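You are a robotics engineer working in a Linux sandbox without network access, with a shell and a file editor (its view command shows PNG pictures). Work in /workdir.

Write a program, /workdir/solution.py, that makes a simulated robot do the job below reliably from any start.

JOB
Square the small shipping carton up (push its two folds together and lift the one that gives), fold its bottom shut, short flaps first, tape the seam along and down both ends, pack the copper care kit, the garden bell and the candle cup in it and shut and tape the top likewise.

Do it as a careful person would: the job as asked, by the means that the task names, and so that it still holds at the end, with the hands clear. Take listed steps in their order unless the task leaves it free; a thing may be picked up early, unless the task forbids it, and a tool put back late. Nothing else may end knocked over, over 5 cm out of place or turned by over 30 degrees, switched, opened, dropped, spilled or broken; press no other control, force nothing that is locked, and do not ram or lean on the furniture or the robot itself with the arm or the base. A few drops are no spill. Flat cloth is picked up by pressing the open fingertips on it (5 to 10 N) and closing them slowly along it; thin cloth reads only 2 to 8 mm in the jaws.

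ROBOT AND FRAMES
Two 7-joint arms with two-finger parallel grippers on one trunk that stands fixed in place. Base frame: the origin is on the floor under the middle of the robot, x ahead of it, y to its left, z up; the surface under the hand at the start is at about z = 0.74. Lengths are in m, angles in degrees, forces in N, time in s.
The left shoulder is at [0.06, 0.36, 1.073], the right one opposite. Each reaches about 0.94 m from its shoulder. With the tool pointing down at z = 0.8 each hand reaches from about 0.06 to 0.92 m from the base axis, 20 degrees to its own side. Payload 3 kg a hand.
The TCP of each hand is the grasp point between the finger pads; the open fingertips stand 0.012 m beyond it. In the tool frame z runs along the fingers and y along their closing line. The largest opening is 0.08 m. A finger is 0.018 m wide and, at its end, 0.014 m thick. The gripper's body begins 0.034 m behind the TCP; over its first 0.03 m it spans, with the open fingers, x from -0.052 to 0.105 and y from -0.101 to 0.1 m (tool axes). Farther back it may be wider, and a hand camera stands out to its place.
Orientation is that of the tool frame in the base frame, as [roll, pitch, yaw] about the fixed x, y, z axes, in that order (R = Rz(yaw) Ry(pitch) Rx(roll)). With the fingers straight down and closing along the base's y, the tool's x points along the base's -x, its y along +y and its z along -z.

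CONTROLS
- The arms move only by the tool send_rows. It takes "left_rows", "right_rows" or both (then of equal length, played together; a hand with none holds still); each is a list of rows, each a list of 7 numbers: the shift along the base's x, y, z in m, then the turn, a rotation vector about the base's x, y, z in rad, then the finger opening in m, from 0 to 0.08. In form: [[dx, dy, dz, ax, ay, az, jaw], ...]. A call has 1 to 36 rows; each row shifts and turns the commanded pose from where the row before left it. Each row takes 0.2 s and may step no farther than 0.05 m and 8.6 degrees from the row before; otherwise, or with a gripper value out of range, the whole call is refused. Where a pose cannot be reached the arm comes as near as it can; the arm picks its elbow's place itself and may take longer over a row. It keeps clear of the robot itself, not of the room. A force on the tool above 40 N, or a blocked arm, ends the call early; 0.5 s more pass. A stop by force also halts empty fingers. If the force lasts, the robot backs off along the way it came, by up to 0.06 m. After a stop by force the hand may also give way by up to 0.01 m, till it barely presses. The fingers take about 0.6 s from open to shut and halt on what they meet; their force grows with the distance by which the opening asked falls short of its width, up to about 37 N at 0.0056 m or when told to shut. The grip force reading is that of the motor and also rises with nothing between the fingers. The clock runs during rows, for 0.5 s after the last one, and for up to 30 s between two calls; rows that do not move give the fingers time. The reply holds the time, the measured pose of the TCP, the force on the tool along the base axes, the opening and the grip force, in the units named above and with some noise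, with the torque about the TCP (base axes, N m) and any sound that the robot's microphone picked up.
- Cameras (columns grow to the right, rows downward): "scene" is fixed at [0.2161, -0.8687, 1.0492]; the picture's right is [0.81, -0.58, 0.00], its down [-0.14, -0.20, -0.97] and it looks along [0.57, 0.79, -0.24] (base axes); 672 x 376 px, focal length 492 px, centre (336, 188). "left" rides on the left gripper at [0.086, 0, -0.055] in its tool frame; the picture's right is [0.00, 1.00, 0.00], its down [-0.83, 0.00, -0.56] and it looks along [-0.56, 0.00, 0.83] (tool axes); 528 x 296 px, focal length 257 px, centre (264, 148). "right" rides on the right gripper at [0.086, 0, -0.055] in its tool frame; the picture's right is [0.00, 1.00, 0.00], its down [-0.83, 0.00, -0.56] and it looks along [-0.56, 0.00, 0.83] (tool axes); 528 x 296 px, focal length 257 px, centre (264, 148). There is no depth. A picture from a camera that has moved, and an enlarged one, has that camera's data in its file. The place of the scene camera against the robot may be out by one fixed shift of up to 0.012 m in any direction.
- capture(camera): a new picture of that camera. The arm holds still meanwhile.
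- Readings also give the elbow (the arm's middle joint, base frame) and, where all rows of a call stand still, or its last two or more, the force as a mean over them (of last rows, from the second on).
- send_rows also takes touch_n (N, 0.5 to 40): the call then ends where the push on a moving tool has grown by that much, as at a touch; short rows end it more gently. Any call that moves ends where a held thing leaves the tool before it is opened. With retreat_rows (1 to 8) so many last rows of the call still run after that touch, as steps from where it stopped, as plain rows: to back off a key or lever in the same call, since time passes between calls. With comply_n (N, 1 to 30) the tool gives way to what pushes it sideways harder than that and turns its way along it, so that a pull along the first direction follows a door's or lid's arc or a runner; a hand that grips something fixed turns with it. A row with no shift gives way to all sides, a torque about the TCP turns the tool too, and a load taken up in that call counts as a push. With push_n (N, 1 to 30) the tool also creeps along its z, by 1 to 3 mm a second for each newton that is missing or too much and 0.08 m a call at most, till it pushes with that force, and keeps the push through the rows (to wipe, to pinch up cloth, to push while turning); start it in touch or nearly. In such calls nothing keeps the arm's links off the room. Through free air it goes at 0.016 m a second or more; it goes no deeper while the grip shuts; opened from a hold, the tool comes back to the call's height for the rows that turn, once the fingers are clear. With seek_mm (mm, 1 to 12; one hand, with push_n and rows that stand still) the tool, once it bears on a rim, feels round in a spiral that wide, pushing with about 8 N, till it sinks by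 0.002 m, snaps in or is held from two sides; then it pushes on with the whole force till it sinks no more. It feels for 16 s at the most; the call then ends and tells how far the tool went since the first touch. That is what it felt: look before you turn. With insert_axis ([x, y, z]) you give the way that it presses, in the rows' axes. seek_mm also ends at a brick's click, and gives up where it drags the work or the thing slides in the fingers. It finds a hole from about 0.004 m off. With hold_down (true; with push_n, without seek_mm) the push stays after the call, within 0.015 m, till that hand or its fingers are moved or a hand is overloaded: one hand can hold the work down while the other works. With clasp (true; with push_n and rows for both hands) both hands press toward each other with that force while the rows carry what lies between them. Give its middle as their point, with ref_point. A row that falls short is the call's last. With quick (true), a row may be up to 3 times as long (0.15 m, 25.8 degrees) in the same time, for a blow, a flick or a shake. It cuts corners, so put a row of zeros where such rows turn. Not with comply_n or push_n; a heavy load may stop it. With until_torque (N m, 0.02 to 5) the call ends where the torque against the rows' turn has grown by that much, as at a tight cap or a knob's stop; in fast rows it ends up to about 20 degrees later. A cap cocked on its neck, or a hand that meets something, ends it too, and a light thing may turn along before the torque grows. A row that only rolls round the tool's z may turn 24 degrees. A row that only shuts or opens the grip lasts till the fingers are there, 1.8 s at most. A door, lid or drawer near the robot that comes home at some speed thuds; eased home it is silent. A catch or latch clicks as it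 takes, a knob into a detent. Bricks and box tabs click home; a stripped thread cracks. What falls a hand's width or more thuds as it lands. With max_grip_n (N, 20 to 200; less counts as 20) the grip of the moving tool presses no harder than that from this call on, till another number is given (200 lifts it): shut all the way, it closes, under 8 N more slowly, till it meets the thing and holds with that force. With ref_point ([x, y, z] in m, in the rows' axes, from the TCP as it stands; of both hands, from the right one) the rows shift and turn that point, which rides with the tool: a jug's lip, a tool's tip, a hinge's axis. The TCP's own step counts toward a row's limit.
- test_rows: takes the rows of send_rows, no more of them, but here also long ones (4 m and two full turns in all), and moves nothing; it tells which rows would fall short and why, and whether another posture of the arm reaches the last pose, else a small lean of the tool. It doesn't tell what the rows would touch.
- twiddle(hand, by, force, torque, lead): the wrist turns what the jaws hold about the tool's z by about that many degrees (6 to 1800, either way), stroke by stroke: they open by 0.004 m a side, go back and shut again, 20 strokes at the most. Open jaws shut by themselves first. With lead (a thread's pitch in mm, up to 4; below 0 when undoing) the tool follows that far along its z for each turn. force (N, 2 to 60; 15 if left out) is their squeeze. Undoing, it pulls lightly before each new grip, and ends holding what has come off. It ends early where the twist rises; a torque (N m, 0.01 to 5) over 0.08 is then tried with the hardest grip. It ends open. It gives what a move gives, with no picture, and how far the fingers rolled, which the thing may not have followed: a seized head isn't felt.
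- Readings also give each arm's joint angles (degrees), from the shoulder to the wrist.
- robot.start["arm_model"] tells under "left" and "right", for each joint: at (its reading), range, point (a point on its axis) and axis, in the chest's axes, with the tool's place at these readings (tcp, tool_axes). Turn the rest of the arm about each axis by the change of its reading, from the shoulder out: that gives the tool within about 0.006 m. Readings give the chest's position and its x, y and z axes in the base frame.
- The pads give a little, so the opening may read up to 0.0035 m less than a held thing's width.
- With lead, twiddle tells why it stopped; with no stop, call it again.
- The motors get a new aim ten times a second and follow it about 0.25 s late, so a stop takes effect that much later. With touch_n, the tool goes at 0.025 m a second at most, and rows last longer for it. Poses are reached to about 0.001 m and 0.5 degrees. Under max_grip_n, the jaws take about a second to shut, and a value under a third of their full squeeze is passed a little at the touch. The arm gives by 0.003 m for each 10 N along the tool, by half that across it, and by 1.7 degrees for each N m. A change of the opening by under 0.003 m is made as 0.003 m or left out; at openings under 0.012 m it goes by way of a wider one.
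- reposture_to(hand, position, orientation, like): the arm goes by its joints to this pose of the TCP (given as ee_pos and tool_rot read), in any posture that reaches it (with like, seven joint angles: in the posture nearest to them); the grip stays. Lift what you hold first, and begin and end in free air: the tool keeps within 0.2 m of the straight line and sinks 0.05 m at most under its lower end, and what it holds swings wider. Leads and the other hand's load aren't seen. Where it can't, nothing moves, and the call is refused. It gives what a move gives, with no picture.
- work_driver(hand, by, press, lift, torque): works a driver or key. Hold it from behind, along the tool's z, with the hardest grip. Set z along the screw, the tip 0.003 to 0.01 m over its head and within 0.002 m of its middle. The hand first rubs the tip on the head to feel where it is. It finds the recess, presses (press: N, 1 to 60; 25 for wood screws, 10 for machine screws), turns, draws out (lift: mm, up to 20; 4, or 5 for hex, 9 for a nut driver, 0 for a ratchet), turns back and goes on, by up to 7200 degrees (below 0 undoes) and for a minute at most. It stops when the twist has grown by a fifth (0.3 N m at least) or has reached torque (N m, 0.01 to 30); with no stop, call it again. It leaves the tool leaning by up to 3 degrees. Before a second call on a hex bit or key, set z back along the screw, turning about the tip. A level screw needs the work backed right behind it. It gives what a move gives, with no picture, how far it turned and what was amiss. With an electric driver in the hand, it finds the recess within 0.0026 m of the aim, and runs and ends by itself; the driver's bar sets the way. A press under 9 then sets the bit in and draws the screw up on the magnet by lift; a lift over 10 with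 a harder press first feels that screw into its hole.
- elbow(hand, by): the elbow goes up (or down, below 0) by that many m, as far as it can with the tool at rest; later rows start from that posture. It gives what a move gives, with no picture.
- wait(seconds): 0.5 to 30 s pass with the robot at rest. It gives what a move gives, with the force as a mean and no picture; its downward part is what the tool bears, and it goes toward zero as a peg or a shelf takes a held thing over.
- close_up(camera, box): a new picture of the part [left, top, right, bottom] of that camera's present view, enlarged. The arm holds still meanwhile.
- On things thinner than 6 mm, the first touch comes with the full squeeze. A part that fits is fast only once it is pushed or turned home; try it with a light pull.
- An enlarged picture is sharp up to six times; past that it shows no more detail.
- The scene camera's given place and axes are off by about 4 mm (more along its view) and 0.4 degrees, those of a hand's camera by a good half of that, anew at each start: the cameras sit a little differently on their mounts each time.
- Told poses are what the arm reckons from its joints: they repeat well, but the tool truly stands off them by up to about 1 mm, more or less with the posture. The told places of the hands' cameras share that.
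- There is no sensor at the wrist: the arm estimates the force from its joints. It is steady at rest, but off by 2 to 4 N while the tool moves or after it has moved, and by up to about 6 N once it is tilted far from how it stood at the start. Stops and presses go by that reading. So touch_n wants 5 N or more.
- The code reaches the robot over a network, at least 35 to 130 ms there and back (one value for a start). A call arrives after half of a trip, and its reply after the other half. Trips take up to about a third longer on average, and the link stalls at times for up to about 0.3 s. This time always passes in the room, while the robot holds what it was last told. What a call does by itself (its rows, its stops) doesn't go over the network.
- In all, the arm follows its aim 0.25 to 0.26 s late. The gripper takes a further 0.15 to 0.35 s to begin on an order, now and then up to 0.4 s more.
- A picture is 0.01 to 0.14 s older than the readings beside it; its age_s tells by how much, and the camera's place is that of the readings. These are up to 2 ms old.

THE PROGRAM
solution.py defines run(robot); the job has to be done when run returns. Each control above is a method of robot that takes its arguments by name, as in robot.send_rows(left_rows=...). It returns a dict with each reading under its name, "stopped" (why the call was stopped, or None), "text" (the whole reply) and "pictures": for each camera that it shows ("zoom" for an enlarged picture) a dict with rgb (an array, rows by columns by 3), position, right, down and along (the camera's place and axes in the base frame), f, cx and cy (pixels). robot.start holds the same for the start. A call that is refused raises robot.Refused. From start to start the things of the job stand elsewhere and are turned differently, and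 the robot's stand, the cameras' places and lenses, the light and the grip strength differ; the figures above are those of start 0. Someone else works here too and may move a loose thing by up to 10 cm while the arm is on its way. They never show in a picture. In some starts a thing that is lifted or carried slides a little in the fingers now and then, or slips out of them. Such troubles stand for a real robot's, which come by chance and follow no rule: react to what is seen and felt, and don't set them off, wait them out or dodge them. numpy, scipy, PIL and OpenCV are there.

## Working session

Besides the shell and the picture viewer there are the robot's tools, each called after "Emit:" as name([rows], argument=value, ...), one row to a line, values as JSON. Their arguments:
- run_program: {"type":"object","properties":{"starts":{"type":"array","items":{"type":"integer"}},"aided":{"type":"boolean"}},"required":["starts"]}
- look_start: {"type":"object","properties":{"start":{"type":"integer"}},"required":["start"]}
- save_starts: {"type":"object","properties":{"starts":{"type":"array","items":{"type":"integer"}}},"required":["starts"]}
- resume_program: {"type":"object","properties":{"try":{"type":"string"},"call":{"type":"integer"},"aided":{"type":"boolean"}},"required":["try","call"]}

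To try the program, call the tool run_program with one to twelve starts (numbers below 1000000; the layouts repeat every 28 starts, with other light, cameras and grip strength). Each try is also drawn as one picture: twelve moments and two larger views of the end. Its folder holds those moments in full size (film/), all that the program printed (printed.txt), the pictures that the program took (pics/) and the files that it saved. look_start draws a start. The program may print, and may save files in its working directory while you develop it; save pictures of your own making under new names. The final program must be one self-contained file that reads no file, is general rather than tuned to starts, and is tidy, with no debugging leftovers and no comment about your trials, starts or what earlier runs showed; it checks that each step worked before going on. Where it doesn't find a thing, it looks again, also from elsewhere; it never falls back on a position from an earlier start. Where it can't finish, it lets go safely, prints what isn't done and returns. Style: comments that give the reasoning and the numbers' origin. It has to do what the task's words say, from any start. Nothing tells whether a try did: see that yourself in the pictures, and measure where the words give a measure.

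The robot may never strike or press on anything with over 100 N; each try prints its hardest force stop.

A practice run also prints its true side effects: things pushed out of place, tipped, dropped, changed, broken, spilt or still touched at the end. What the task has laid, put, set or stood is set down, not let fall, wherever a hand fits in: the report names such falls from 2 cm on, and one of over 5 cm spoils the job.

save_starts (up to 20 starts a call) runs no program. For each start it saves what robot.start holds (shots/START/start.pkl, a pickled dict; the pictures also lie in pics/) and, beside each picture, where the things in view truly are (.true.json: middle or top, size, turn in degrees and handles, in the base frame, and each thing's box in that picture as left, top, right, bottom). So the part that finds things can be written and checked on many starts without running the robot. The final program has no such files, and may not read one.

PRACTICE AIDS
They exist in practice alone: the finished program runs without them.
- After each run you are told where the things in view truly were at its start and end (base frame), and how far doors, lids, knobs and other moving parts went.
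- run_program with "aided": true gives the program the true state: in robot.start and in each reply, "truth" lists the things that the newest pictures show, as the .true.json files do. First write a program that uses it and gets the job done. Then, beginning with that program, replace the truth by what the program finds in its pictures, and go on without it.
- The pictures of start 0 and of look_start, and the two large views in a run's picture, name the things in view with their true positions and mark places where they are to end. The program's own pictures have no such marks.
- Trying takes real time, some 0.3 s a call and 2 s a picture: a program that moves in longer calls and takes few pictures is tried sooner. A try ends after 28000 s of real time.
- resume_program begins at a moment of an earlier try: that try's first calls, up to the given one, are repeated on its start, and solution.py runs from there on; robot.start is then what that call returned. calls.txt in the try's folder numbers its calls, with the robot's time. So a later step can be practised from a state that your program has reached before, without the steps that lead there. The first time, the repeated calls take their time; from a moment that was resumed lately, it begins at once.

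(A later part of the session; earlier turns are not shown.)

```bash
cd /workdir && wc -l src/*.py tools/*.py ex/*.py | tail -50 && cat src/a_head.py src/b_arms.py src/c_things.py
```

```text
    24 tools/k2.py
    18 tools/k3.py
    24 tools/k4.py
    23 tools/k5.py
    17 tools/k6.py
    27 tools/k7.py
    12 tools/k8.py
    21 tools/k9.py
    46 tools/kin.py
    16 tools/lay.py
   162 tools/lib0.py
    14 tools/mont.py
    18 tools/ortho.py
    17 tools/pv.py
    16 ex/e1.py
    20 ex/e10.py
    16 ex/e11.py
    15 ex/e12.py
    19 ex/e13.py
    15 ex/e14.py
    20 ex/e15.py
    13 ex/e16.py
    26 ex/e17.py
    14 ex/e18.py
    27 ex/e19.py
    21 ex/e2.py
    12 ex/e20.py
    15 ex/e21.py
    15 ex/e22.py
    12 ex/e23.py
    14 ex/e24.py
    23 ex/e25.py
    12 ex/e26.py
    26 ex/e27.py
    26 ex/e28.py
    20 ex/e29.py
    23 ex/e3.py
     8 ex/e30.py
    23 ex/e31.py
    28 ex/e32.py
    64 ex/e33.py
    19 ex/e34.py
    21 ex/e4.py
    28 ex/e5.py
    25 ex/e6.py
    24 ex/e7.py
    18 ex/e8.py
    25 ex/e9.py
    16 ex/t1.py
  2289 total
"""Set up a flat shipping carton, tape its bottom, pack three things, tape its top.

The work is done at one place in front of the robot that both arms reach well:
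  1. the goods are parked to the left of that place and the flat carton is slid onto it,
  2. the carton is squared into a tube and stood on its top flaps,
  3. the bottom, now uppermost, is folded (short flaps first) and taped,
  4. the box is turned over and packed, and the top is folded and taped the same way.
Things are found by fitting their known shapes to the hand cameras' pictures. Every step
looks first and checks afterwards, and is repeated if the check fails.

Lengths are in m, angles in degrees, all in the robot's base frame unless said otherwise.
"""
from collections import namedtuple

import cv2
import numpy as np
from scipy.spatial.transform import Rotation

# ---------------------------------------------------------------------------------------
# Geometry
# ---------------------------------------------------------------------------------------
EX, EY, EZ = np.eye(3)
DOWN = np.diag([-1.0, 1.0, -1.0])   # fingers down, closing along y, camera toward the robot
TABLE = 0.74                        # height of the table top


def vec(*values):
    return np.array(values, float)


def unit(v):
    return v / np.linalg.norm(v)


def sin(degrees):
    return np.sin(np.radians(degrees))


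def cos(degrees):
    return np.cos(np.radians(degrees))


def wrap(angle, period=360.0):
    """The equivalent angle that is nearest to zero."""
    return (angle + period / 2) % period - period / 2


def heading(degrees):
    return vec(cos(degrees), sin(degrees), 0)


def azimuth(v):
    return np.degrees(np.arctan2(v[1], v[0]))


def at_height(p, z):
    return vec(p[0], p[1], z)


def rot(axis, degrees):
    return Rotation.from_rotvec(unit(axis) * np.radians(degrees)).as_matrix()


def rotvec(R):
    return Rotation.from_matrix(R).as_rotvec()


def matrix(rotation_vector):
    return Rotation.from_rotvec(rotation_vector).as_matrix()


def leaning(toward, lean=0.0):
    """Tool axes with the camera on the side `toward` (an azimuth) and the fingers tilted
    from straight down by `lean` to that side, which lifts the camera."""
    return rot(EZ, toward) @ rot(EY, -lean) @ np.diag([1.0, -1.0, -1.0])


class Trouble(Exception):
    """A step did not go as planned. It may be tried again."""


class GiveUp(Exception):
    """A step cannot be made to work."""


# ---------------------------------------------------------------------------------------
# Arms
# ---------------------------------------------------------------------------------------
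Pose = namedtuple("Pose", "p R jaw", defaults=(None, None))   # None: stays as it is
HANDS = ("left", "right")
SIDE = {"left": 1, "right": -1}
OPEN = 0.08
CAMERA_AT = vec(0.086, 0, -0.055)          # hand camera, tool frame
CAMERA_ALONG = unit(vec(-0.56, 0, 0.83))
# Fingers are 18 mm wide and end 12 mm beyond the TCP, so these are the two edges of their
# ends. A tool that leans touches with one of them.
TIP_CAMERA_SIDE = vec(0.009, 0, 0.012)
TIP_FAR_SIDE = vec(-0.009, 0, 0.012)
TIP_MIDDLE = vec(0, 0, 0.012)
# The last joint spans 328 degrees. As a twist about the vertical from DOWN, the middle of
# that span is here; a hand must not be turned through the side opposite to it.
TWIST_MIDDLE = {"left": -60.0, "right": 60.0}


def tip_pose(point, R, jaw=None, tip=TIP_CAMERA_SIDE):
    """The pose that puts an edge of the fingertips at `point`."""
    return Pose(point - R @ tip, R, jaw)


def view_pose(target, turn, slant, distance):
    """The pose from which the hand camera sees `target` in the middle of its picture,
    `slant` off the vertical, looking toward the azimuth `turn`."""
    R = rot(EZ, turn) @ rot(EY, 34.0 - slant) @ DOWN      # the camera is mounted at 34 degrees
    return Pose(target - R @ (CAMERA_ALONG * distance + CAMERA_AT), R, OPEN)


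def swing_twist(hand, R):
    """Split a tool orientation into its lean (a rotation vector) and its twist."""
    axis = np.cross(-EZ, R[:, 2])
    size = np.linalg.norm(axis)
    swing = axis / max(size, 1e-9) * np.arctan2(size, -R[2, 2])
    twist = azimuth((matrix(swing).T @ R @ DOWN.T)[:, 0])
    return swing, TWIST_MIDDLE[hand] + wrap(twist - TWIST_MIDDLE[hand])


class Arms:
    """Turns absolute poses into the robot's relative rows, and failures into Trouble."""

    def __init__(self, robot):
        self.robot = robot
        self.reading = robot.start
        self.heard = ""
        self.aim = {}
        for hand in HANDS:
            self.aim[hand] = self.pose(hand)

    def pose(self, hand):
        angles = self.reading[hand + "_tool_rot"]
        return Pose(vec(*self.reading[hand + "_ee_pos"]),
                    Rotation.from_euler("xyz", angles, degrees=True).as_matrix(),
                    self.gap(hand))

    def gap(self, hand):
        return min(max(self.reading[hand + "_finger_gap"], 0.0), OPEN)

    def force(self, hand):
        return vec(*self.reading[hand + "_ft_force"])

    def _aim_from_reading(self, hands):
        for hand in hands:
            self.aim[hand] = self.pose(hand)._replace(jaw=self.aim[hand].jaw)

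    def _filled(self, pose, before):
        return Pose(*(old if new is None else new for new, old in zip(pose, before)))

    def move(self, speed=0.2, turn=35.0, touch=None, **ways):
        """Move in straight lines through `left=` and/or `right=`, each a Pose or a list
        of them (lists of equal length are played together). Speeds are in m/s and deg/s.
        With `touch` (N) the move ends at a contact; returns whether it did."""
        ways = {h: [way] if isinstance(way, Pose) else way for h, way in ways.items()}
        rows = {hand: [] for hand in ways}
        now = {hand: self.aim[hand] for hand in ways}
        for poses in zip(*ways.values()):
            goal = {h: self._filled(pose, now[h]) for h, pose in zip(ways, poses)}
            step = {h: np.r_[goal[h].p - now[h].p, rotvec(goal[h].R @ now[h].R.T)] for h in ways}
            # A row lasts 0.2 s and may go 0.05 m and 8.6 degrees.
            count = max(max(np.linalg.norm(s[:3]) / min(0.2 * speed, 0.049),
                            np.degrees(np.linalg.norm(s[3:])) / min(0.2 * turn, 8.4))
                        for s in step.values())
            count = max(1, int(np.ceil(count - 1e-6)))
            for hand in ways:
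                rows[hand] += [[*map(float, step[hand] / count), float(goal[hand].jaw)]] * count
            now = goal
        options = {} if touch is None else {"touch_n": touch}
        for first in range(0, len(next(iter(rows.values()))), 36):
            part = {hand: rows[hand][first:first + 36] for hand in ways}
            try:
                reply = self.robot.send_rows(**{h + "_rows": part[h] for h in ways}, **options)
            except self.robot.Refused as refusal:
                raise Trouble(f"a move was refused ({refusal})")
            self.reading = reply
            self.heard += "".join(line for line in reply["text"].splitlines() if "heard" in line)
            for hand in ways:
                p, R, jaw = self.aim[hand]
                for row in part[hand]:
                    p, R, jaw = p + row[:3], matrix(row[3:6]) @ R, row[6]
                self.aim[hand] = Pose(p, R, jaw)
            if reply["stopped"] or "out of reach" in reply["text"]:
                self._aim_from_reading(ways)
                reason = reply["stopped"] or "a pose was out of reach"
                if touch is not None and "touch" in reason:
                    return True
                raise Trouble(reason)
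        return False

    def _legs(self, ways):
        """Cut free-air moves into legs along which lean and twist change evenly and
        apart, so that the wrist takes the way round that its last joint allows."""
        ways = {h: [way] if isinstance(way, Pose) else way for h, way in ways.items()}
        legs = {hand: [] for hand in ways}
        now = {hand: self.aim[hand] for hand in ways}
        for poses in zip(*ways.values()):
            goal = {h: self._filled(pose, now[h]) for h, pose in zip(ways, poses)}
            ends = {h: (*swing_twist(h, now[h].R), *swing_twist(h, goal[h].R)) for h in ways}
            count = 1 + int(max(abs(e[3] - e[1]) for e in ends.values()) / 33)
            for hand, (swing0, twist0, swing1, twist1) in ends.items():
                for t in np.arange(1, count + 1) / count:
                    lean = matrix(swing0 + t * (swing1 - swing0))
                    R = lean @ rot(EZ, twist0 + t * (twist1 - twist0)) @ DOWN
                    p = now[hand].p + t * (goal[hand].p - now[hand].p)
                    legs[hand].append(Pose(p, R, goal[hand].jaw))
            now = goal
        return legs

    def fly(self, speed=0.24, **ways):
        """Like move, but through free air. On arrival the aim is set to the measured
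        pose, which clears any offset that earlier stops have left."""
        # Two rows at rest let the arm catch up with its aim before it is read.
        legs = {hand: way + way[-1:] * 2 for hand, way in self._legs(ways).items()}
        self.move(speed=speed, turn=42, **legs)
        self._aim_from_reading(ways)

    def can_fly(self, hand, way):
        rows, now = [], self.aim[hand]
        for pose in self._legs({hand: way})[hand]:
            rows.append([*map(float, np.r_[pose.p - now.p, rotvec(pose.R @ now.R.T)]), OPEN])
            now = pose
        try:
            return "every row is in reach" in self.robot.test_rows(**{hand + "_rows": rows})["text"]
        except self.robot.Refused:
            return False

    def shifted(self, hand, by, jaw=None):
        return Pose(self.aim[hand].p + by, None, jaw)

    def grip(self, hand, jaw):
        """Open or shut the fingers and return their opening once they have come to rest."""
        self.move(**{hand: [Pose(None, None, jaw)] * 3})
        return self.gap(hand)

    def wait(self, seconds):
        self.reading = self.robot.wait(seconds=seconds)

    def take_posture(self, hand, joints):
        """The elbow drifts with every move. Bring it back, the hand staying where it is."""
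        if np.abs(vec(*self.reading[hand + "_joint angles"]) - joints).max() > 8:
            try:
                self.reading = self.robot.reposture_to(
                    hand=hand, position=self.reading[hand + "_ee_pos"],
                    orientation=self.reading[hand + "_tool_rot"], like=list(joints))
            except self.robot.Refused:
                self.raise_elbow(hand)
            self._aim_from_reading([hand])

    def raise_elbow(self, hand):
        self.reading = self.robot.elbow(hand=hand, by=0.3)


# ---------------------------------------------------------------------------------------
# The things of the job (sizes measured on them)
# ---------------------------------------------------------------------------------------
BOARD = 0.0036           # thickness of the corrugated board
HALF_LONG = 0.1118       # middle of the box to the middle of a short wall
HALF_SHORT = 0.0768      # middle of the box to the middle of a long wall
WALL = 0.111             # height of the walls
FLAP = 0.075             # hinge to free edge
FLAT_HALF = (0.185, 0.13)   # half the flat carton: fold to fold, and flap edge to flap edge


class Flat(namedtuple("Flat", "centre yaw")):
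    """The flat carton. `yaw` points from the raised fold, which gives, to the other one."""


class Box(namedtuple("Box", "stance centre yaw shear flaps", defaults=(0.0, (0.0,) * 4))):
    """The squared carton. `stance` is "lying" (on a long wall), "inverted" (on its top
    flaps) or "upright". `centre` is the point of the table under its middle, `yaw` the
    direction of the long walls and `shear` how far the short walls are off square.
    `flaps` holds how far the upper flaps are bent inward: the short ones at +along and
    -along, then the long ones at +across and -across."""

    @property
    def along(self):
        return heading(self.yaw)

    @property
    def across(self):
        return heading(self.yaw + 90)

    @property
    def hinge(self):
        """Height over the table of the upper long flaps' hinges."""
        return FLAP + WALL + 0.0005 if self.stance == "inverted" else WALL + 0.002

    def point(self, along, across, up):
        """A point in the box's own directions; `up` counts from the long flaps' hinges."""
        return self.centre + along * self.along + across * self.across + (self.hinge + up) * EZ


Good = namedtuple("Good", "name centre yaw size")   # centre on the table; size as it lies
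SIZE = {"kit": (0.092, 0.050, 0.032), "bell": (0.053, 0.053, 0.051), "cup": (0.049, 0.049, 0.038)}

# The gun's frame: origin in the middle of the handle, x toward the nose, z along the
# axis of the roll (up as it lies on the table).
Gun = namedtuple("Gun", "p R")
GUN_HEIGHT = 0.029                      # of its origin, as it lies
ROLL_AT, ROLL_RADIUS = vec(0.132, 0.028, 0), 0.053
ROLLER_AT = vec(0.2368, -0.0324, 0)     # the pressure roller, 12 mm in radius
```

```bash
cd /workdir && cat src/e_job.py
```

```text
# ---------------------------------------------------------------------------------------
# The job
# ---------------------------------------------------------------------------------------
# The box stands here: within both arms' reach, with room to turn it over in front of the
# leaflet, and where the right wrist can follow the tape gun down both of its ends.
WORK = vec(0.68, -0.10, TABLE)
# The hands rest where their cameras see the box from the front left and the front right.
REST = {hand: view_pose(WORK + 0.12 * EZ, -50 * SIDE[hand], 39, 0.5) for hand in HANDS}
REST_JOINTS = {"left": (8, -5, 22, 106, 3, 74, -21), "right": (2, -17, 6, 118, 5, 75, -43)}
SURVEY = {"left": view_pose(vec(0.75, 0.12, TABLE), 0, 22, 0.57),
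          "right": view_pose(vec(0.75, -0.44, TABLE), 0, 22, 0.57)}

# The gun is held by the front of its handle. The fingers lean 26 degrees toward the nose
# so that the camera clears the roll. In the gun's frame:
GUN_GRIP = Pose(vec(0.04, 0, -0.005), leaning(0, 26))

# How the goods are held for packing and where they go. All three are stacked in the 70 mm
# strip that the top's short flaps do not sweep: the kit across the bottom, the bell and
# the cup on it. The hand only fits into the box with its bar along the seam and its camera
# over a long wall, and the leans lift the camera over that wall.
# ahead, up: the TCP from the good's foot; across, height: the TCP in the box.
Packing = namedtuple("Packing", "ahead up lean box_lean across height")
PACKING = {"kit": Packing(0.028, 0.030, 18, 30, -0.030, 0.052),
           "bell": Packing(0.0, 0.024, 28, 28, -0.033, 0.061),
           "cup": Packing(0.0, 0.038, 6, 6, 0.022, 0.075)}
PARK_X = {"kit": 0.60, "cup": 0.69, "bell": 0.78}   # the tallest farthest from the left wrist


def block_points(low, high):
    axes = [np.linspace(a, b, 2 + int((b - a) / 0.015)) for a, b in zip(low, high)]
    return np.stack(np.meshgrid(*axes), -1).reshape(-1, 3)


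# The open hand in its tool frame: fingers, bar, motor and camera.
HAND_POINTS = np.vstack([
    block_points((-0.009, 0.036, -0.034), (0.009, 0.054, 0.012)),
    block_points((-0.009, -0.054, -0.034), (0.009, -0.036, 0.012)),
    block_points((-0.024, -0.101, -0.064), (0.024, 0.101, -0.034)),
    block_points((-0.052, -0.03, -0.1), (-0.03, 0.03, -0.06)),
    block_points((0.074, -0.02, -0.086), (0.113, 0.02, -0.047))])


def distance_to(points, thing):
    """How far points are beside or above a thing on the table (negative: inside it)."""
    local = (points - thing.centre) @ rot(EZ, thing.yaw)
    if thing.size[0] == thing.size[1]:
        beside = np.hypot(local[:, 0], local[:, 1]) - thing.size[0] / 2
    else:
        beside = (np.abs(local[:, :2]) - np.array(thing.size[:2]) / 2).max(axis=1)
    return np.maximum(beside, local[:, 2] - thing.size[2])


def clearance(pose, obstacles):
    """The least distance between the open hand and the obstacles or, for all but the
    fingers, the table."""
    points = HAND_POINTS @ pose.R.T + pose.p
    body = points[HAND_POINTS[:, 2] < -0.033]
    return min([body[:, 2].min() - TABLE] + [distance_to(points, o).min() for o in obstacles])


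def stretch(pose):
    """Distance from the left shoulder to the wrist, which the arm limits to 0.715 m. The
    wrist is 0.207 m behind the TCP and 0.088 m off the tool's axis (from the arm model)."""
    to_shoulder = vec(0.06, 0.36, 1.073) - (pose.p - 0.207 * pose.R[:, 2])
    axial = to_shoulder @ pose.R[:, 2]
    return np.hypot(axial, np.linalg.norm(to_shoulder - axial * pose.R[:, 2]) - 0.088)


def strain(pose):
    """0 where the left arm reaches a pose with ease, 1 near its limits."""
    twist = swing_twist("left", pose.R)[1]
    return max(0.0, (stretch(pose) - 0.64) / 0.055, (twist - 75) / 25, (-190 - twist) / 30)


def footprint(thing):
    corners = np.array([(x, y, 0) for x in (-0.5, 0, 0.5) for y in (-0.5, 0, 0.5)]) * thing.size
    return corners @ rot(EZ, thing.yaw).T + thing.centre


class Job:
    def __init__(self, robot):
        self.arms = Arms(robot)
        self.eyes = Eyes(robot, self.arms)
        self.table = None       # near edge (x) and left edge (y)
        self.flat = self.box = self.gun_home = None
        self.goods = {}         # those that are still on the table
        self.squaring_y = WORK[1]

    # ----- helpers ---------------------------------------------------------------------
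    def rest(self, *hands):
        """Back to the resting poses; first straight up, over the highest flap."""
        hands = hands or HANDS
        self.arms.fly(**{h: [Pose(at_height(self.arms.aim[h].p, max(self.arms.aim[h].p[2], 1.06))),
                             REST[h]] for h in hands})
        for hand in hands:
            self.arms.take_posture(hand, REST_JOINTS[hand])

    def both(self, pose_of, steps, speed, touch=None):
        """Move the hands in mirror image through pose_of(hand, *step) for each step."""
        ways = {hand: [pose_of(hand, *step) for step in steps] for hand in HANDS}
        return self.arms.move(speed=speed, turn=25, touch=touch, **ways)

    def both_fly(self, pose_of, steps):
        self.arms.fly(**{h: [pose_of(h, *s) for s in steps] for h in HANDS})

    def look_at_box(self, expected=None):
        self.box = self.eyes.find_box(self.eyes.shoot(*HANDS), expected or self.box)
        return self.box

    # ----- looking round ---------------------------------------------------------------
    def survey(self):
        self.arms.fly(**SURVEY)
        pictures = self.eyes.shoot(*HANDS)
        self.table = self.eyes.find_table(pictures)
        self.flat = self.eyes.find_flat(pictures)
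        self.gun_home = self.eyes.find_gun(pictures)
        self.goods = {name: self.eyes.find_good(name, pictures) for name in SIZE}
        # While squaring, the right camera is low and reaches 0.385 m to the right of the
        # lower long wall's middle; it has to stay clear of the gun's roll.
        roll = self.gun_home.p + self.gun_home.R @ ROLL_AT
        self.squaring_y = max(WORK[1] - 0.01, roll[1] + ROLL_RADIUS + 0.385)

    # ----- goods -----------------------------------------------------------------------
    def obstacles(self, name):
        others = [good for good in self.goods.values() if good.name != name]
        if self.box is None:
            return others
        spread = 2 * (HALF_SHORT + FLAP)
        return others + [Good("box", self.box.centre, self.box.yaw, (0.23, spread, 0.19))]

    def grasps(self, good, ahead, up, leans):
        """Ways to take a good with the left hand, the best first, as (pose, toward, lean)."""
        round_one = good.size[0] == good.size[1]
        rated = []
        for toward in np.arange(-180, 180, 15) if round_one else (good.yaw, good.yaw + 180):
            for lean in leans:
                pose = Pose(good.centre + ahead * heading(toward) + up * EZ, leaning(toward, lean), OPEN)
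                room = clearance(pose, self.obstacles(good.name))
                load = max(strain(pose), strain(pose._replace(p=pose.p + 0.1 * EZ)))
                if room > 0.003 and load < 1.3:
                    cost = load + max(0.0, 0.02 - room) / 0.01 + abs(lean) / 100
                    rated.append((cost + abs(wrap(toward + 90)) / 1000, pose, toward, lean))
        return [entry[1:] for entry in sorted(rated, key=lambda entry: entry[0])]

    def packing_grasps(self, good):
        how = PACKING[good.name]
        return self.grasps(good, how.ahead, how.up, [how.lean])

    def strip_start(self):
        """Turning the box over, the left camera comes down to 26 mm over the table up to
        0.245 m to the left of the box's middle. The goods wait beyond that."""
        return max(self.squaring_y, WORK[1]) + 0.255

    def is_parked(self, good):
        return footprint(good)[:, 1].min() > self.strip_start() - 0.008 and \
            any(strain(pose) < 0.9 for pose, _, _ in self.packing_grasps(good)[:1])

    def parking_places(self, good):
        """Free places in the strip, the best first."""
        near, left = self.table
        half = good.size[0] / 2
        rated = []
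        for x in np.arange(near + 0.04, 0.81, 0.015):
            first = self.strip_start() + half
            for y in np.arange(first, max(left - half - 0.015, first) + 0.001, 0.015):
                place = good._replace(centre=vec(x, y, TABLE), yaw=-90.0)
                room = min([0.05] + [distance_to(footprint(place), o).min() for o in self.obstacles(good.name)])
                if room > 0.025:
                    cost = abs(x - PARK_X[good.name]) + 0.5 * abs(y - first - 0.02) + 10 * (0.05 - room)
                    rated.append((cost, place))
        return [place for _, place in sorted(rated, key=lambda entry: entry[0])]

    def plan_parking(self, good):
        """A grasp and the pose in which the hand sets the good down, or None."""
        obstacles = self.obstacles(good.name)
        round_one = good.size[0] == good.size[1]
        grasps = self.grasps(good, 0.0, min(0.026, good.size[2] - 0.008), (0, 10, 20, 30, 40))
        for grasp, toward, lean in grasps[:8]:
            for place in self.parking_places(good)[:12]:
                turns = (0, -30, 30, -60, 60, -90, 90) if round_one else (wrap(-90 - toward), wrap(90 - toward))
                for turn in sorted(turns, key=abs):
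                    goal = Pose(at_height(place.centre, grasp.p[2]), leaning(toward + turn, lean))
                    if strain(goal) > 1 or clearance(goal, obstacles) < 0.008:
                        continue
                    way = [Pose(p + dz * EZ, R) for (p, R, _), heights in
                           ((grasp, (0.1, 0, 0.07)), (goal, (0.07, 0, 0.1))) for dz in heights]
                    if self.arms.can_fly("left", way):
                        return grasp, goal
        return None

    def take(self, good, grasp):
        """Close the left hand on a good, after a last look from above it."""
        arms = self.arms
        arms.fly(left=Pose(grasp.p + 0.1 * EZ, grasp.R, OPEN))
        seen = self.eyes.find_good(good.name, self.eyes.shoot("left"), good)
        shift, turn = seen.centre - good.centre, wrap(seen.yaw - good.yaw, 180)
        self.goods[good.name] = seen
        if np.linalg.norm(shift) > 0.012 or abs(turn) > 10:
            raise Trouble(f"the {good.name} is not where it was")
        grasp = Pose(seen.centre + rot(EZ, turn) @ (grasp.p - good.centre), rot(EZ, turn) @ grasp.R)
        arms.move(left=[Pose(grasp.p + 0.06 * EZ, grasp.R), grasp], speed=0.1)
        if arms.grip("left", 0.0) < 0.02:
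            raise Trouble(f"the fingers missed the {good.name}")

    def look_at_goods(self):
        self.arms.fly(left=[Pose(at_height(self.arms.aim["left"].p, max(self.arms.aim["left"].p[2], 0.9))),
                            SURVEY["left"]])
        pictures = self.eyes.shoot("left")
        self.goods = {name: self.eyes.find_good(name, pictures) for name in self.goods}

    def park_goods(self):
        arms = self.arms
        for _ in range(6):
            waiting = [good for good in self.goods.values() if not self.is_parked(good)]
            if not waiting:
                return
            for good in sorted(waiting, key=lambda g: -g.size[2]):
                plan = self.plan_parking(good)
                if plan:
                    break
            else:
                raise Trouble("no way to move the goods aside")
            grasp, goal = plan
            self.take(good, grasp)
            # 0.07 m lifts its foot over the other goods.
            arms.move(left=arms.shifted("left", 0.07 * EZ), speed=0.08)
            arms.fly(left=Pose(goal.p + 0.07 * EZ, goal.R), speed=0.15)
            arms.move(left=Pose(goal.p + 0.012 * EZ), speed=0.08)
            arms.move(left=Pose(goal.p + 0.0005 * EZ), speed=0.03)
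            arms.grip("left", OPEN)
            self.look_at_goods()
        raise Trouble("the goods are still in the way")

    # ----- the flat carton -------------------------------------------------------------
    def slide_flat(self):
        """Slide the carton under the open right fingers to where it is squared."""
        arms = self.arms
        goal = vec(WORK[0], self.squaring_y - 0.075, TABLE)
        for _ in range(5):
            arms.fly(right=view_pose(self.flat.centre, 0, 22, 0.4))
            flat = self.flat = self.eyes.find_flat(self.eyes.shoot("right"), self.flat)
            turn = wrap(90 - flat.yaw)
            if np.linalg.norm(goal - flat.centre) < 0.012 and abs(turn) < 4:
                return
            turn = np.clip(turn, -60, 60)

            def pose(t, up):
                p = flat.centre + t * (goal - flat.centre) + up * EZ
                return tip_pose(p, leaning(180 + (t - 0.5) * turn), OPEN, TIP_MIDDLE)

            arms.fly(right=[pose(0, 0.12), pose(0, 0.025)])
            # The carton is 12 mm thick; 5 mm less gives about 12 N.
            arms.move(right=pose(0, 0.007), speed=0.03)
            arms.move(right=pose(1, 0.007), speed=0.08, turn=20)
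            arms.move(right=pose(1, 0.1))
            self.flat = Flat(goal, flat.yaw + turn)
        raise Trouble("the flat carton does not slide into place")

    def calibrate(self):
        centre = self.flat.centre
        self.rest()
        pictures = self.eyes.shoot(*HANDS)
        for hand in HANDS:
            for turn, slant, distance in ((10, 28, 0.30), (-100, 32, 0.36)):
                target = centre + 0.06 * EY if hand == "left" else centre
                self.arms.fly(**{hand: view_pose(target, turn * SIDE[hand], slant, distance)})
                pictures += self.eyes.shoot(hand)
            self.rest(hand)
        self.flat = self.eyes.calibrate(pictures, self.flat)

    def square(self):
        """Push the folds together. The right one gives: it is led up and over in an arc."""
        arms, flat = self.arms, self.flat
        middle = flat.centre + 0.075 * heading(flat.yaw)       # of the lower long wall

        def tip(hand, across, up, lean=5, edge=TIP_FAR_SIDE):
            R = leaning(flat.yaw if hand == "left" else flat.yaw + 180, -lean)
            return tip_pose(middle + across * heading(flat.yaw) + up * EZ, R, 0.05, edge)

        def arc(angle, more):
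            """The right fold swings on a short wall, 0.15 m, round the lower wall's edge."""
            radius = 0.15 + more
            return tip("right", -0.11 - radius * cos(angle), BOARD + radius * sin(angle))

        arms.fly(left=tip("left", 0.125, 0.08), right=tip("right", -0.275, 0.08))
        self.eyes.confirm_flat(self.eyes.shoot(*HANDS), flat)
        # The left fold lies on the table, the right one 8 mm higher. 8 mm of squeeze on
        # each side gives the friction that lifts it.
        arms.move(left=tip("left", 0.119, 0.0019), right=tip("right", -0.269, 0.0098), speed=0.08)
        arms.move(left=tip("left", 0.102, 0.0019), right=tip("right", -0.252, 0.0098), speed=0.02)
        arms.move(left=[tip("left", across, 0.0019) for across in (0.102, 0.102, 0.106, 0.110, 0.114)],
< truncated lines 293-313 >
...wrists over the line."""
        def pose(hand, step, gap, rise=0.0):
            roll, tilt, height = steps[step]
            share = np.clip((step % len(steps) - 1) / (len(steps) - 3), 0, 1)
            yaw = axis + share * wrap(90 - axis)
            R = rot(heading(yaw), roll) @ leaning(yaw if hand == "left" else yaw + 180, tilt - 90)
            out = SIDE[hand] * (half + gap + 0.009 * abs(sin(tilt)))
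            p = start + share * (goal - start) + out * heading(yaw) + (height + rise) * EZ
            return tip_pose(p, R, 0.05, TIP_MIDDLE)

        squeeze = -0.0035      # about 8 N, which the walls bear
        self.both_fly(pose, [(0, 0.05, 0.2), (0, 0.03, 0.06)])
        self.eyes.confirm_box(self.eyes.shoot(*HANDS), self.box)
        self.both(pose, [(0, 0.015)], 0.1)
        self.both(pose, [(0, squeeze)], 0.02)
        self.both(pose, [(step, squeeze) for step in range(1, len(steps) - 1)], 0.1)
        self.both(pose, [(-1, squeeze)], 0.04)
        self.both(pose, [(-1, 0.015)], 0.03)
        self.both(pose, [(-1, 0.025, 0.05), (-1, 0.06, 0.2)], 0.2)
        self.rest()

    def stand_up(self):
        """Stand the tube on its far end, so that the bottom flaps point up."""
        box = self.box
        up = 0.10                                   # keeps the hands' bars over the goods
        over_middle = up - (HALF_SHORT + BOARD / 2)
        start = box.centre + over_middle * np.tan(np.radians(box.shear)) * box.along
        # The corners are 0.164 m from the line between the hands.
        heights = ((0, up), (0, 0.14), (22, 0.175), (45, 0.18), (68, 0.175), (90, 0.155), (90, 0.1315))
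        self.turn_between_hands(start, box.yaw, HALF_LONG + BOARD / 2, WORK + over_middle * EX,
                                [(roll - 38, 35, height) for roll, height in heights])
        self.look_at_box(Box("inverted", WORK, 90.0, -box.shear))

    def turn_over(self):
        """Roll the box over onto its taped bottom. The hands start tilted up and, being
        upside down by then, end tilted the other way."""
        box = self.box
        steps = [(0, 35, 0.093), (0, 35, 0.13), (20, 25, 0.17), (45, 14, 0.19), (90, 0, 0.2),
                 (135, -14, 0.19), (160, -22, 0.17), (180, -28, 0.13), (180, -28, 0.098)]
        self.turn_between_hands(box.centre, box.yaw + 90, HALF_SHORT + BOARD / 2, WORK, steps)
        self.look_at_box(Box("upright", WORK, 0.0, -box.shear))

    def swivel(self, yaw):
        """Turn the standing box to `yaw` (0 or 90) by the long flap on its right or far side."""
        arms, box = self.arms, self.box
        turn = wrap(yaw - box.yaw)
        lean = np.clip(box.flaps[3], -25, 25)

        def pose(t, rise=0.0, jaw=None):
            now = box._replace(centre=box.centre + t * (WORK - box.centre), yaw=box.yaw + t * turn)
            # The flap stays as the fingers hold it; it is left leaning out, so that the
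            # short flaps can swing past it.
            angle = lean + min(1.0, 3 * t) * (-6 - lean)
            p = now.point(0, -HALF_SHORT + 0.062 * sin(angle), 0.062 * cos(angle) + rise)
            return Pose(p, rot(now.along, -angle) @ leaning(now.yaw + 180), jaw)

        arms.fly(right=pose(0, 0.06, 0.05))
        self.eyes.confirm_box(self.eyes.shoot(*HANDS), box)
        arms.move(right=pose(0), speed=0.08)
        if not 0.001 < arms.grip("right", 0.0) < 0.01:
            raise Trouble("the fingers missed the long flap")
        arms.move(right=[pose(t) for t in np.arange(1, 7) / 6], speed=0.1, turn=25)
        arms.grip("right", 0.04)
        arms.move(right=pose(1, 0.06))
        self.rest("right")
        self.look_at_box(box._replace(centre=WORK, yaw=yaw, flaps=(*box.flaps[:3], -6.0)))

    # ----- flaps -----------------------------------------------------------------------
    def fold_short_flaps(self):
        """With the seam along y, each hand pushes a short flap in and down with one finger
        and then draws it toward its wall. Bent to 160 degrees it springs back to about level."""
        box = self.box

        def pose(hand, inside, up):
            # `inside`: the pad of the inner finger from the wall. The hands are moved a
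            # little away from their cameras, which must clear the near long flap.
            along = SIDE[hand] * (HALF_LONG - BOARD / 2 - inside + OPEN / 2)
            return tip_pose(box.point(along, 0.012, up - BOARD), leaning(box.yaw + 90), OPEN, TIP_MIDDLE)

        for hold in (5, 15, 25):
            self.both_fly(pose, [(-0.035, 0.13)])
            self.eyes.confirm_box(self.eyes.shoot(*HANDS), box)
            self.both(pose, [(-0.035, 0.055)], 0.1)
            self.both(pose, [(0, 0.055), (0.02, 0.04), (0.02, 0), (0.019, -0.036)], 0.06)
            self.both(pose, [(0.011, -0.036)], 0.03)
            self.arms.wait(hold)
            self.both(pose, [(0.02, -0.036), (0.02, 0.0), (0.01, 0.06), (0.0, 0.13)], 0.06)
            self.rest()
            box = self.look_at_box(box._replace(flaps=(95.0, 95.0, *box.flaps[2:])))
            if min(box.flaps[:2]) > 88:
                return
        raise Trouble("the short flaps do not stay down")

    def at_long_flap(self, hand, inside, up, lean=45):
        """With the seam along x: both fingertips of a hand `inside` the long wall on its
        side and `up` from the hinge, the hand leaning in from outside."""
        point = self.box.point(0, SIDE[hand] * (FLAP - inside), up)
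        return tip_pose(point, leaning(self.box.yaw + 90 * SIDE[hand], -lean), 0.06)

    def spread_long_flaps(self):
        """Bend the long flaps out to 120 degrees; they stay at about 60, out of the hand's way."""
        def pose(hand, inside, up):
            return self.at_long_flap(hand, inside, up, 25)

        self.both_fly(pose, [(0, 0.13)])
        self.eyes.confirm_box(self.eyes.shoot(*HANDS), self.box)
        self.both(pose, [(0.013, 0.087), (0.026, 0.054)], 0.1)
        self.both(pose, [(-0.02, 0.052), (-0.045, 0.03), (-0.053, 0.002), (-0.046, -0.026)], 0.08)
        self.both(pose, [(-0.05, 0.002), (-0.04, 0.037), (-0.02, 0.062), (-0.02, 0.12)], 0.1)
        self.rest()
        self.look_at_box(self.box._replace(flaps=(*self.box.flaps[:2], -60.0, -60.0)))

    def raise_long_flaps(self):
        """Push the spread flaps 43 degrees past upright; they spring back to lean out a little."""
        self.both_fly(self.at_long_flap, [(-0.1, 0.12)])
        self.eyes.confirm_box(self.eyes.shoot(*HANDS), self.box)
        self.both(self.at_long_flap, [(-0.1, 0.03, 50), (-0.085, 0.005, 60)], 0.15)
        self.both(self.at_long_flap, [(-0.05, 0.012, 60), (-0.03, 0.03, 60), (-0.005, 0.05, 50),
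                                      (0.025, 0.04), (0.029, 0.037)], 0.08)
        self.both(self.at_long_flap, [(0.01, 0.05), (-0.03, 0.06), (-0.05, 0.13)], 0.1)
        self.rest()
        self.look_at_box(self.box._replace(flaps=(*self.box.flaps[:2], -8.0, -8.0)))

    def fold_long_flaps(self):
        """Fold both long flaps flat at once, so that the light box does not tip. After
        10 s they spring back to about 45 degrees, where one hand can cover both."""
        self.both_fly(self.at_long_flap, [(-0.06, 0.12)])
        self.eyes.confirm_box(self.eyes.shoot(*HANDS), self.box)
        self.both(self.at_long_flap, [(-0.045, 0.05)], 0.1)
        if self.both(self.at_long_flap, [(-0.005, 0.05), (0.025, 0.04), (0.045, 0.02)], 0.05, touch=15):
            raise Trouble("a short flap is in the long flaps' way")
        self.both(self.at_long_flap, [(0.05, 0.003), (0.05, 0.0)], 0.025)
        self.arms.wait(10)
        self.both(self.at_long_flap, [(0.045, 0.025), (0.01, 0.05), (-0.03, 0.09)], 0.06)
        self.rest()
        self.look_at_box(self.box._replace(flaps=(90.0, 90.0, 45.0, 45.0)))

    # ----- tape ------------------------------------------------------------------------
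    def hold_seam(self):
        """The left hand holds both long flaps down near their near end, a finger on each."""
        def pose(up, jaw):
            return tip_pose(self.box.point(-0.08, 0, up), leaning(self.box.yaw + 180, -30), jaw)

        self.arms.fly(left=pose(0.1, OPEN))
        self.eyes.confirm_box(self.eyes.shoot(*HANDS), self.box)
        self.arms.move(left=[pose(0.03, OPEN), pose(0.012, 0.07)], speed=0.05)
        self.arms.move(left=[pose(0.003, 0.06), pose(-0.008, 0.06)], speed=0.012)
        self.box = self.eyes.find_box(self.eyes.shoot(*HANDS), self.box._replace(flaps=(90.0,) * 4))

    def take_gun(self):
        arms = self.arms
        gun = self.gun_home
        arms.fly(right=view_pose(gun.p + gun.R @ vec(0.1, 0, 0), azimuth(gun.R[:, 0]) + 60, 25, 0.33))
        gun = self.eyes.find_gun(self.eyes.shoot("right"), gun)
        grasp = Pose(gun.p + gun.R @ GUN_GRIP.p, gun.R @ GUN_GRIP.R, 0.05)
        arms.fly(right=grasp._replace(p=grasp.p + 0.1 * EZ))
        gun = self.gun_home = self.eyes.find_gun(self.eyes.shoot("right"), gun)
        grasp = Pose(gun.p + gun.R @ GUN_GRIP.p, gun.R @ GUN_GRIP.R, 0.05)
        arms.move(right=[grasp._replace(p=grasp.p + up * EZ) for up in (0.06, 0.01)], speed=0.12)
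        arms.move(right=grasp, speed=0.03)
        if arms.grip("right", 0.0) < 0.015:
            raise Trouble("the fingers missed the gun")
        self.eyes.shoot("right")
        arms.move(right=arms.shifted("right", 0.12 * EZ), speed=0.06)

    def put_gun_back(self):
        arms, gun = self.arms, self.gun_home
        grip = self.eyes.find_grip(self.eyes.shoot("right"), GUN_GRIP)
        p, R = gun.p + gun.R @ grip.p, gun.R @ grip.R
        arms.fly(right=[Pose(vec(0.55, -0.4, 1.15)), Pose(p + 0.15 * EZ, R)])
        arms.move(right=Pose(p + 0.012 * EZ), speed=0.1)
        arms.move(right=Pose(p + 0.001 * EZ), speed=0.03)
        arms.grip("right", 0.05)
        arms.move(right=Pose(p + 0.15 * EZ))
        self.rest("right")

    def tape(self):
        """Run the roller up the far wall, along the seam and down the near wall."""
        arms, box = self.arms, self.box
        grip = GUN_GRIP

        def roller(along, up, nose=0.0):
            """The roller's axle in the box's directions, from the top of the shut flaps.
            The gun points down, its nose `nose` degrees ahead of the handle."""
            forward = sin(nose) * box.along - cos(nose) * EZ
            R = np.column_stack([forward, np.cross(-box.across, forward), -box.across])
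            return Pose(box.point(along, 0, BOARD + up) + R @ (grip.p - ROLLER_AT), R @ grip.R)

        # Over the far wall the arm would be stretched too far, so the gun comes from the side.
        beside = roller(0.136, -0.055)
        arms.fly(right=[Pose(vec(0.68, -0.42, 1.08)), Pose(vec(0.74, -0.33, 1.1), beside.R),
                        Pose(beside.p - 0.14 * EY)])
        grip = self.eyes.find_grip(self.eyes.shoot("right", "left"), grip)
        arms.move(right=roller(0.136, -0.055), speed=0.1)
        # The roller meets the wall at 0.126 m; the rest is preload, for tape sticks from 4 N.
        arms.move(right=roller(0.115, -0.055), speed=0.02)
        arms.move(right=[roller(0.115, -0.005), roller(0.112, 0.005), roller(0.10, 0.008)], speed=0.03)
        arms.move(right=roller(0.02, 0.008), speed=0.03)
        # The tape now holds the far half, and the left hand moves out of the gun's lane.
        beside = leaning(box.yaw + 90, -40)
        arms.move(left=arms.shifted("left", vec(-0.03, 0, 0.05)))
        arms.fly(left=[arms.shifted("left", 0.1 * EY), tip_pose(box.point(0.02, 0.06, 0.035), beside, 0.06)])
        arms.move(left=tip_pose(box.point(0.02, 0.06, 0.008), beside), speed=0.05)
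        arms.move(left=tip_pose(box.point(0.02, 0.06, -0.0075), beside), speed=0.012)
        arms.move(right=roller(-0.045, 0.007), speed=0.03)
        arms.raise_elbow("right")      # the wrist's last joints need that for the near wall
        arms.move(right=[roller(-0.10, 0.008, 10), roller(-0.1136, 0.008, 14)], speed=0.03, turn=20)
        # Round the edge the nose is brought forward so that the blade and the roll clear it.
        arms.move(right=[roller(*s) for s in (
            (-0.12, 0.006, 24), (-0.122, 0.003, 37), (-0.123, 0.001, 50), (-0.123, -0.002, 62),
            (-0.120, -0.008, 64), (-0.117, -0.015, 64), (-0.115, -0.022, 64), (-0.112, -0.046, 64))],
            speed=0.02, turn=15)
        # Backing off pulls the tape over the blade.
        arms.move(right=[roller(-0.13, -0.046, 55), roller(-0.16, -0.04, 40), roller(-0.17, 0.07, 20)], speed=0.06)
        arms.move(left=arms.shifted("left", vec(0, 0.05, 0.06)))
        self.rest("left")

    def seal(self):
        self.hold_seam()
        self.take_gun()
        self.tape()
        self.put_gun_back()
        self.look_at_box()

    # ----- packing ---------------------------------------------------------------------
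    def pack(self, name):
        arms, how = self.arms, PACKING[name]
        self.look_at_goods()
        good = self.goods[name]
        grasp = self.packing_grasps(good)[0][0]
        self.take(good, grasp)
        arms.move(left=Pose(at_height(arms.aim["left"].p, 1.0)), speed=0.1)
        box = self.box
        goal = Pose(box.centre + how.across * box.across + how.height * EZ, leaning(box.yaw - 90, how.box_lean))
        arms.fly(left=Pose(at_height(goal.p, 1.0), goal.R), speed=0.15)
        self.eyes.confirm_box(self.eyes.shoot(*HANDS), box)
        arms.move(left=Pose(goal.p + 0.015 * EZ), speed=0.06)
        arms.move(left=goal, speed=0.02)
        arms.grip("left", 0.07)
        arms.move(left=Pose(at_height(goal.p, 1.0)), speed=0.1)
        self.eyes.shoot("left")
        del self.goods[name]

    def pack_goods(self):
        for name in PACKING:
            if name in self.goods:
                self.pack(name)
        self.rest()
        self.look_at_box()

    def steps(self):
        return [
            ("find the things", self.survey),
            ("move the goods aside", self.park_goods),
            ("slide the carton into place", self.slide_flat),
            ("calibrate the cameras", self.calibrate),
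            ("square the carton up", self.square),
            ("stand it up", self.stand_up),
            ("fold the bottom's short flaps", self.fold_short_flaps),
            ("turn the seam toward the robot", lambda: self.swivel(0)),
            ("fold the bottom's long flaps", self.fold_long_flaps),
            ("tape the bottom", self.seal),
            ("turn the box over", self.turn_over),
            ("spread the top's long flaps", self.spread_long_flaps),
            ("pack the goods", self.pack_goods),
            ("raise the top's long flaps", self.raise_long_flaps),
            ("turn the short flaps toward the hands", lambda: self.swivel(90)),
            ("fold the top's short flaps", self.fold_short_flaps),
            ("turn the seam toward the robot", lambda: self.swivel(0)),
            ("fold the top's long flaps", self.fold_long_flaps),
            ("tape the top", self.seal),
        ]
```

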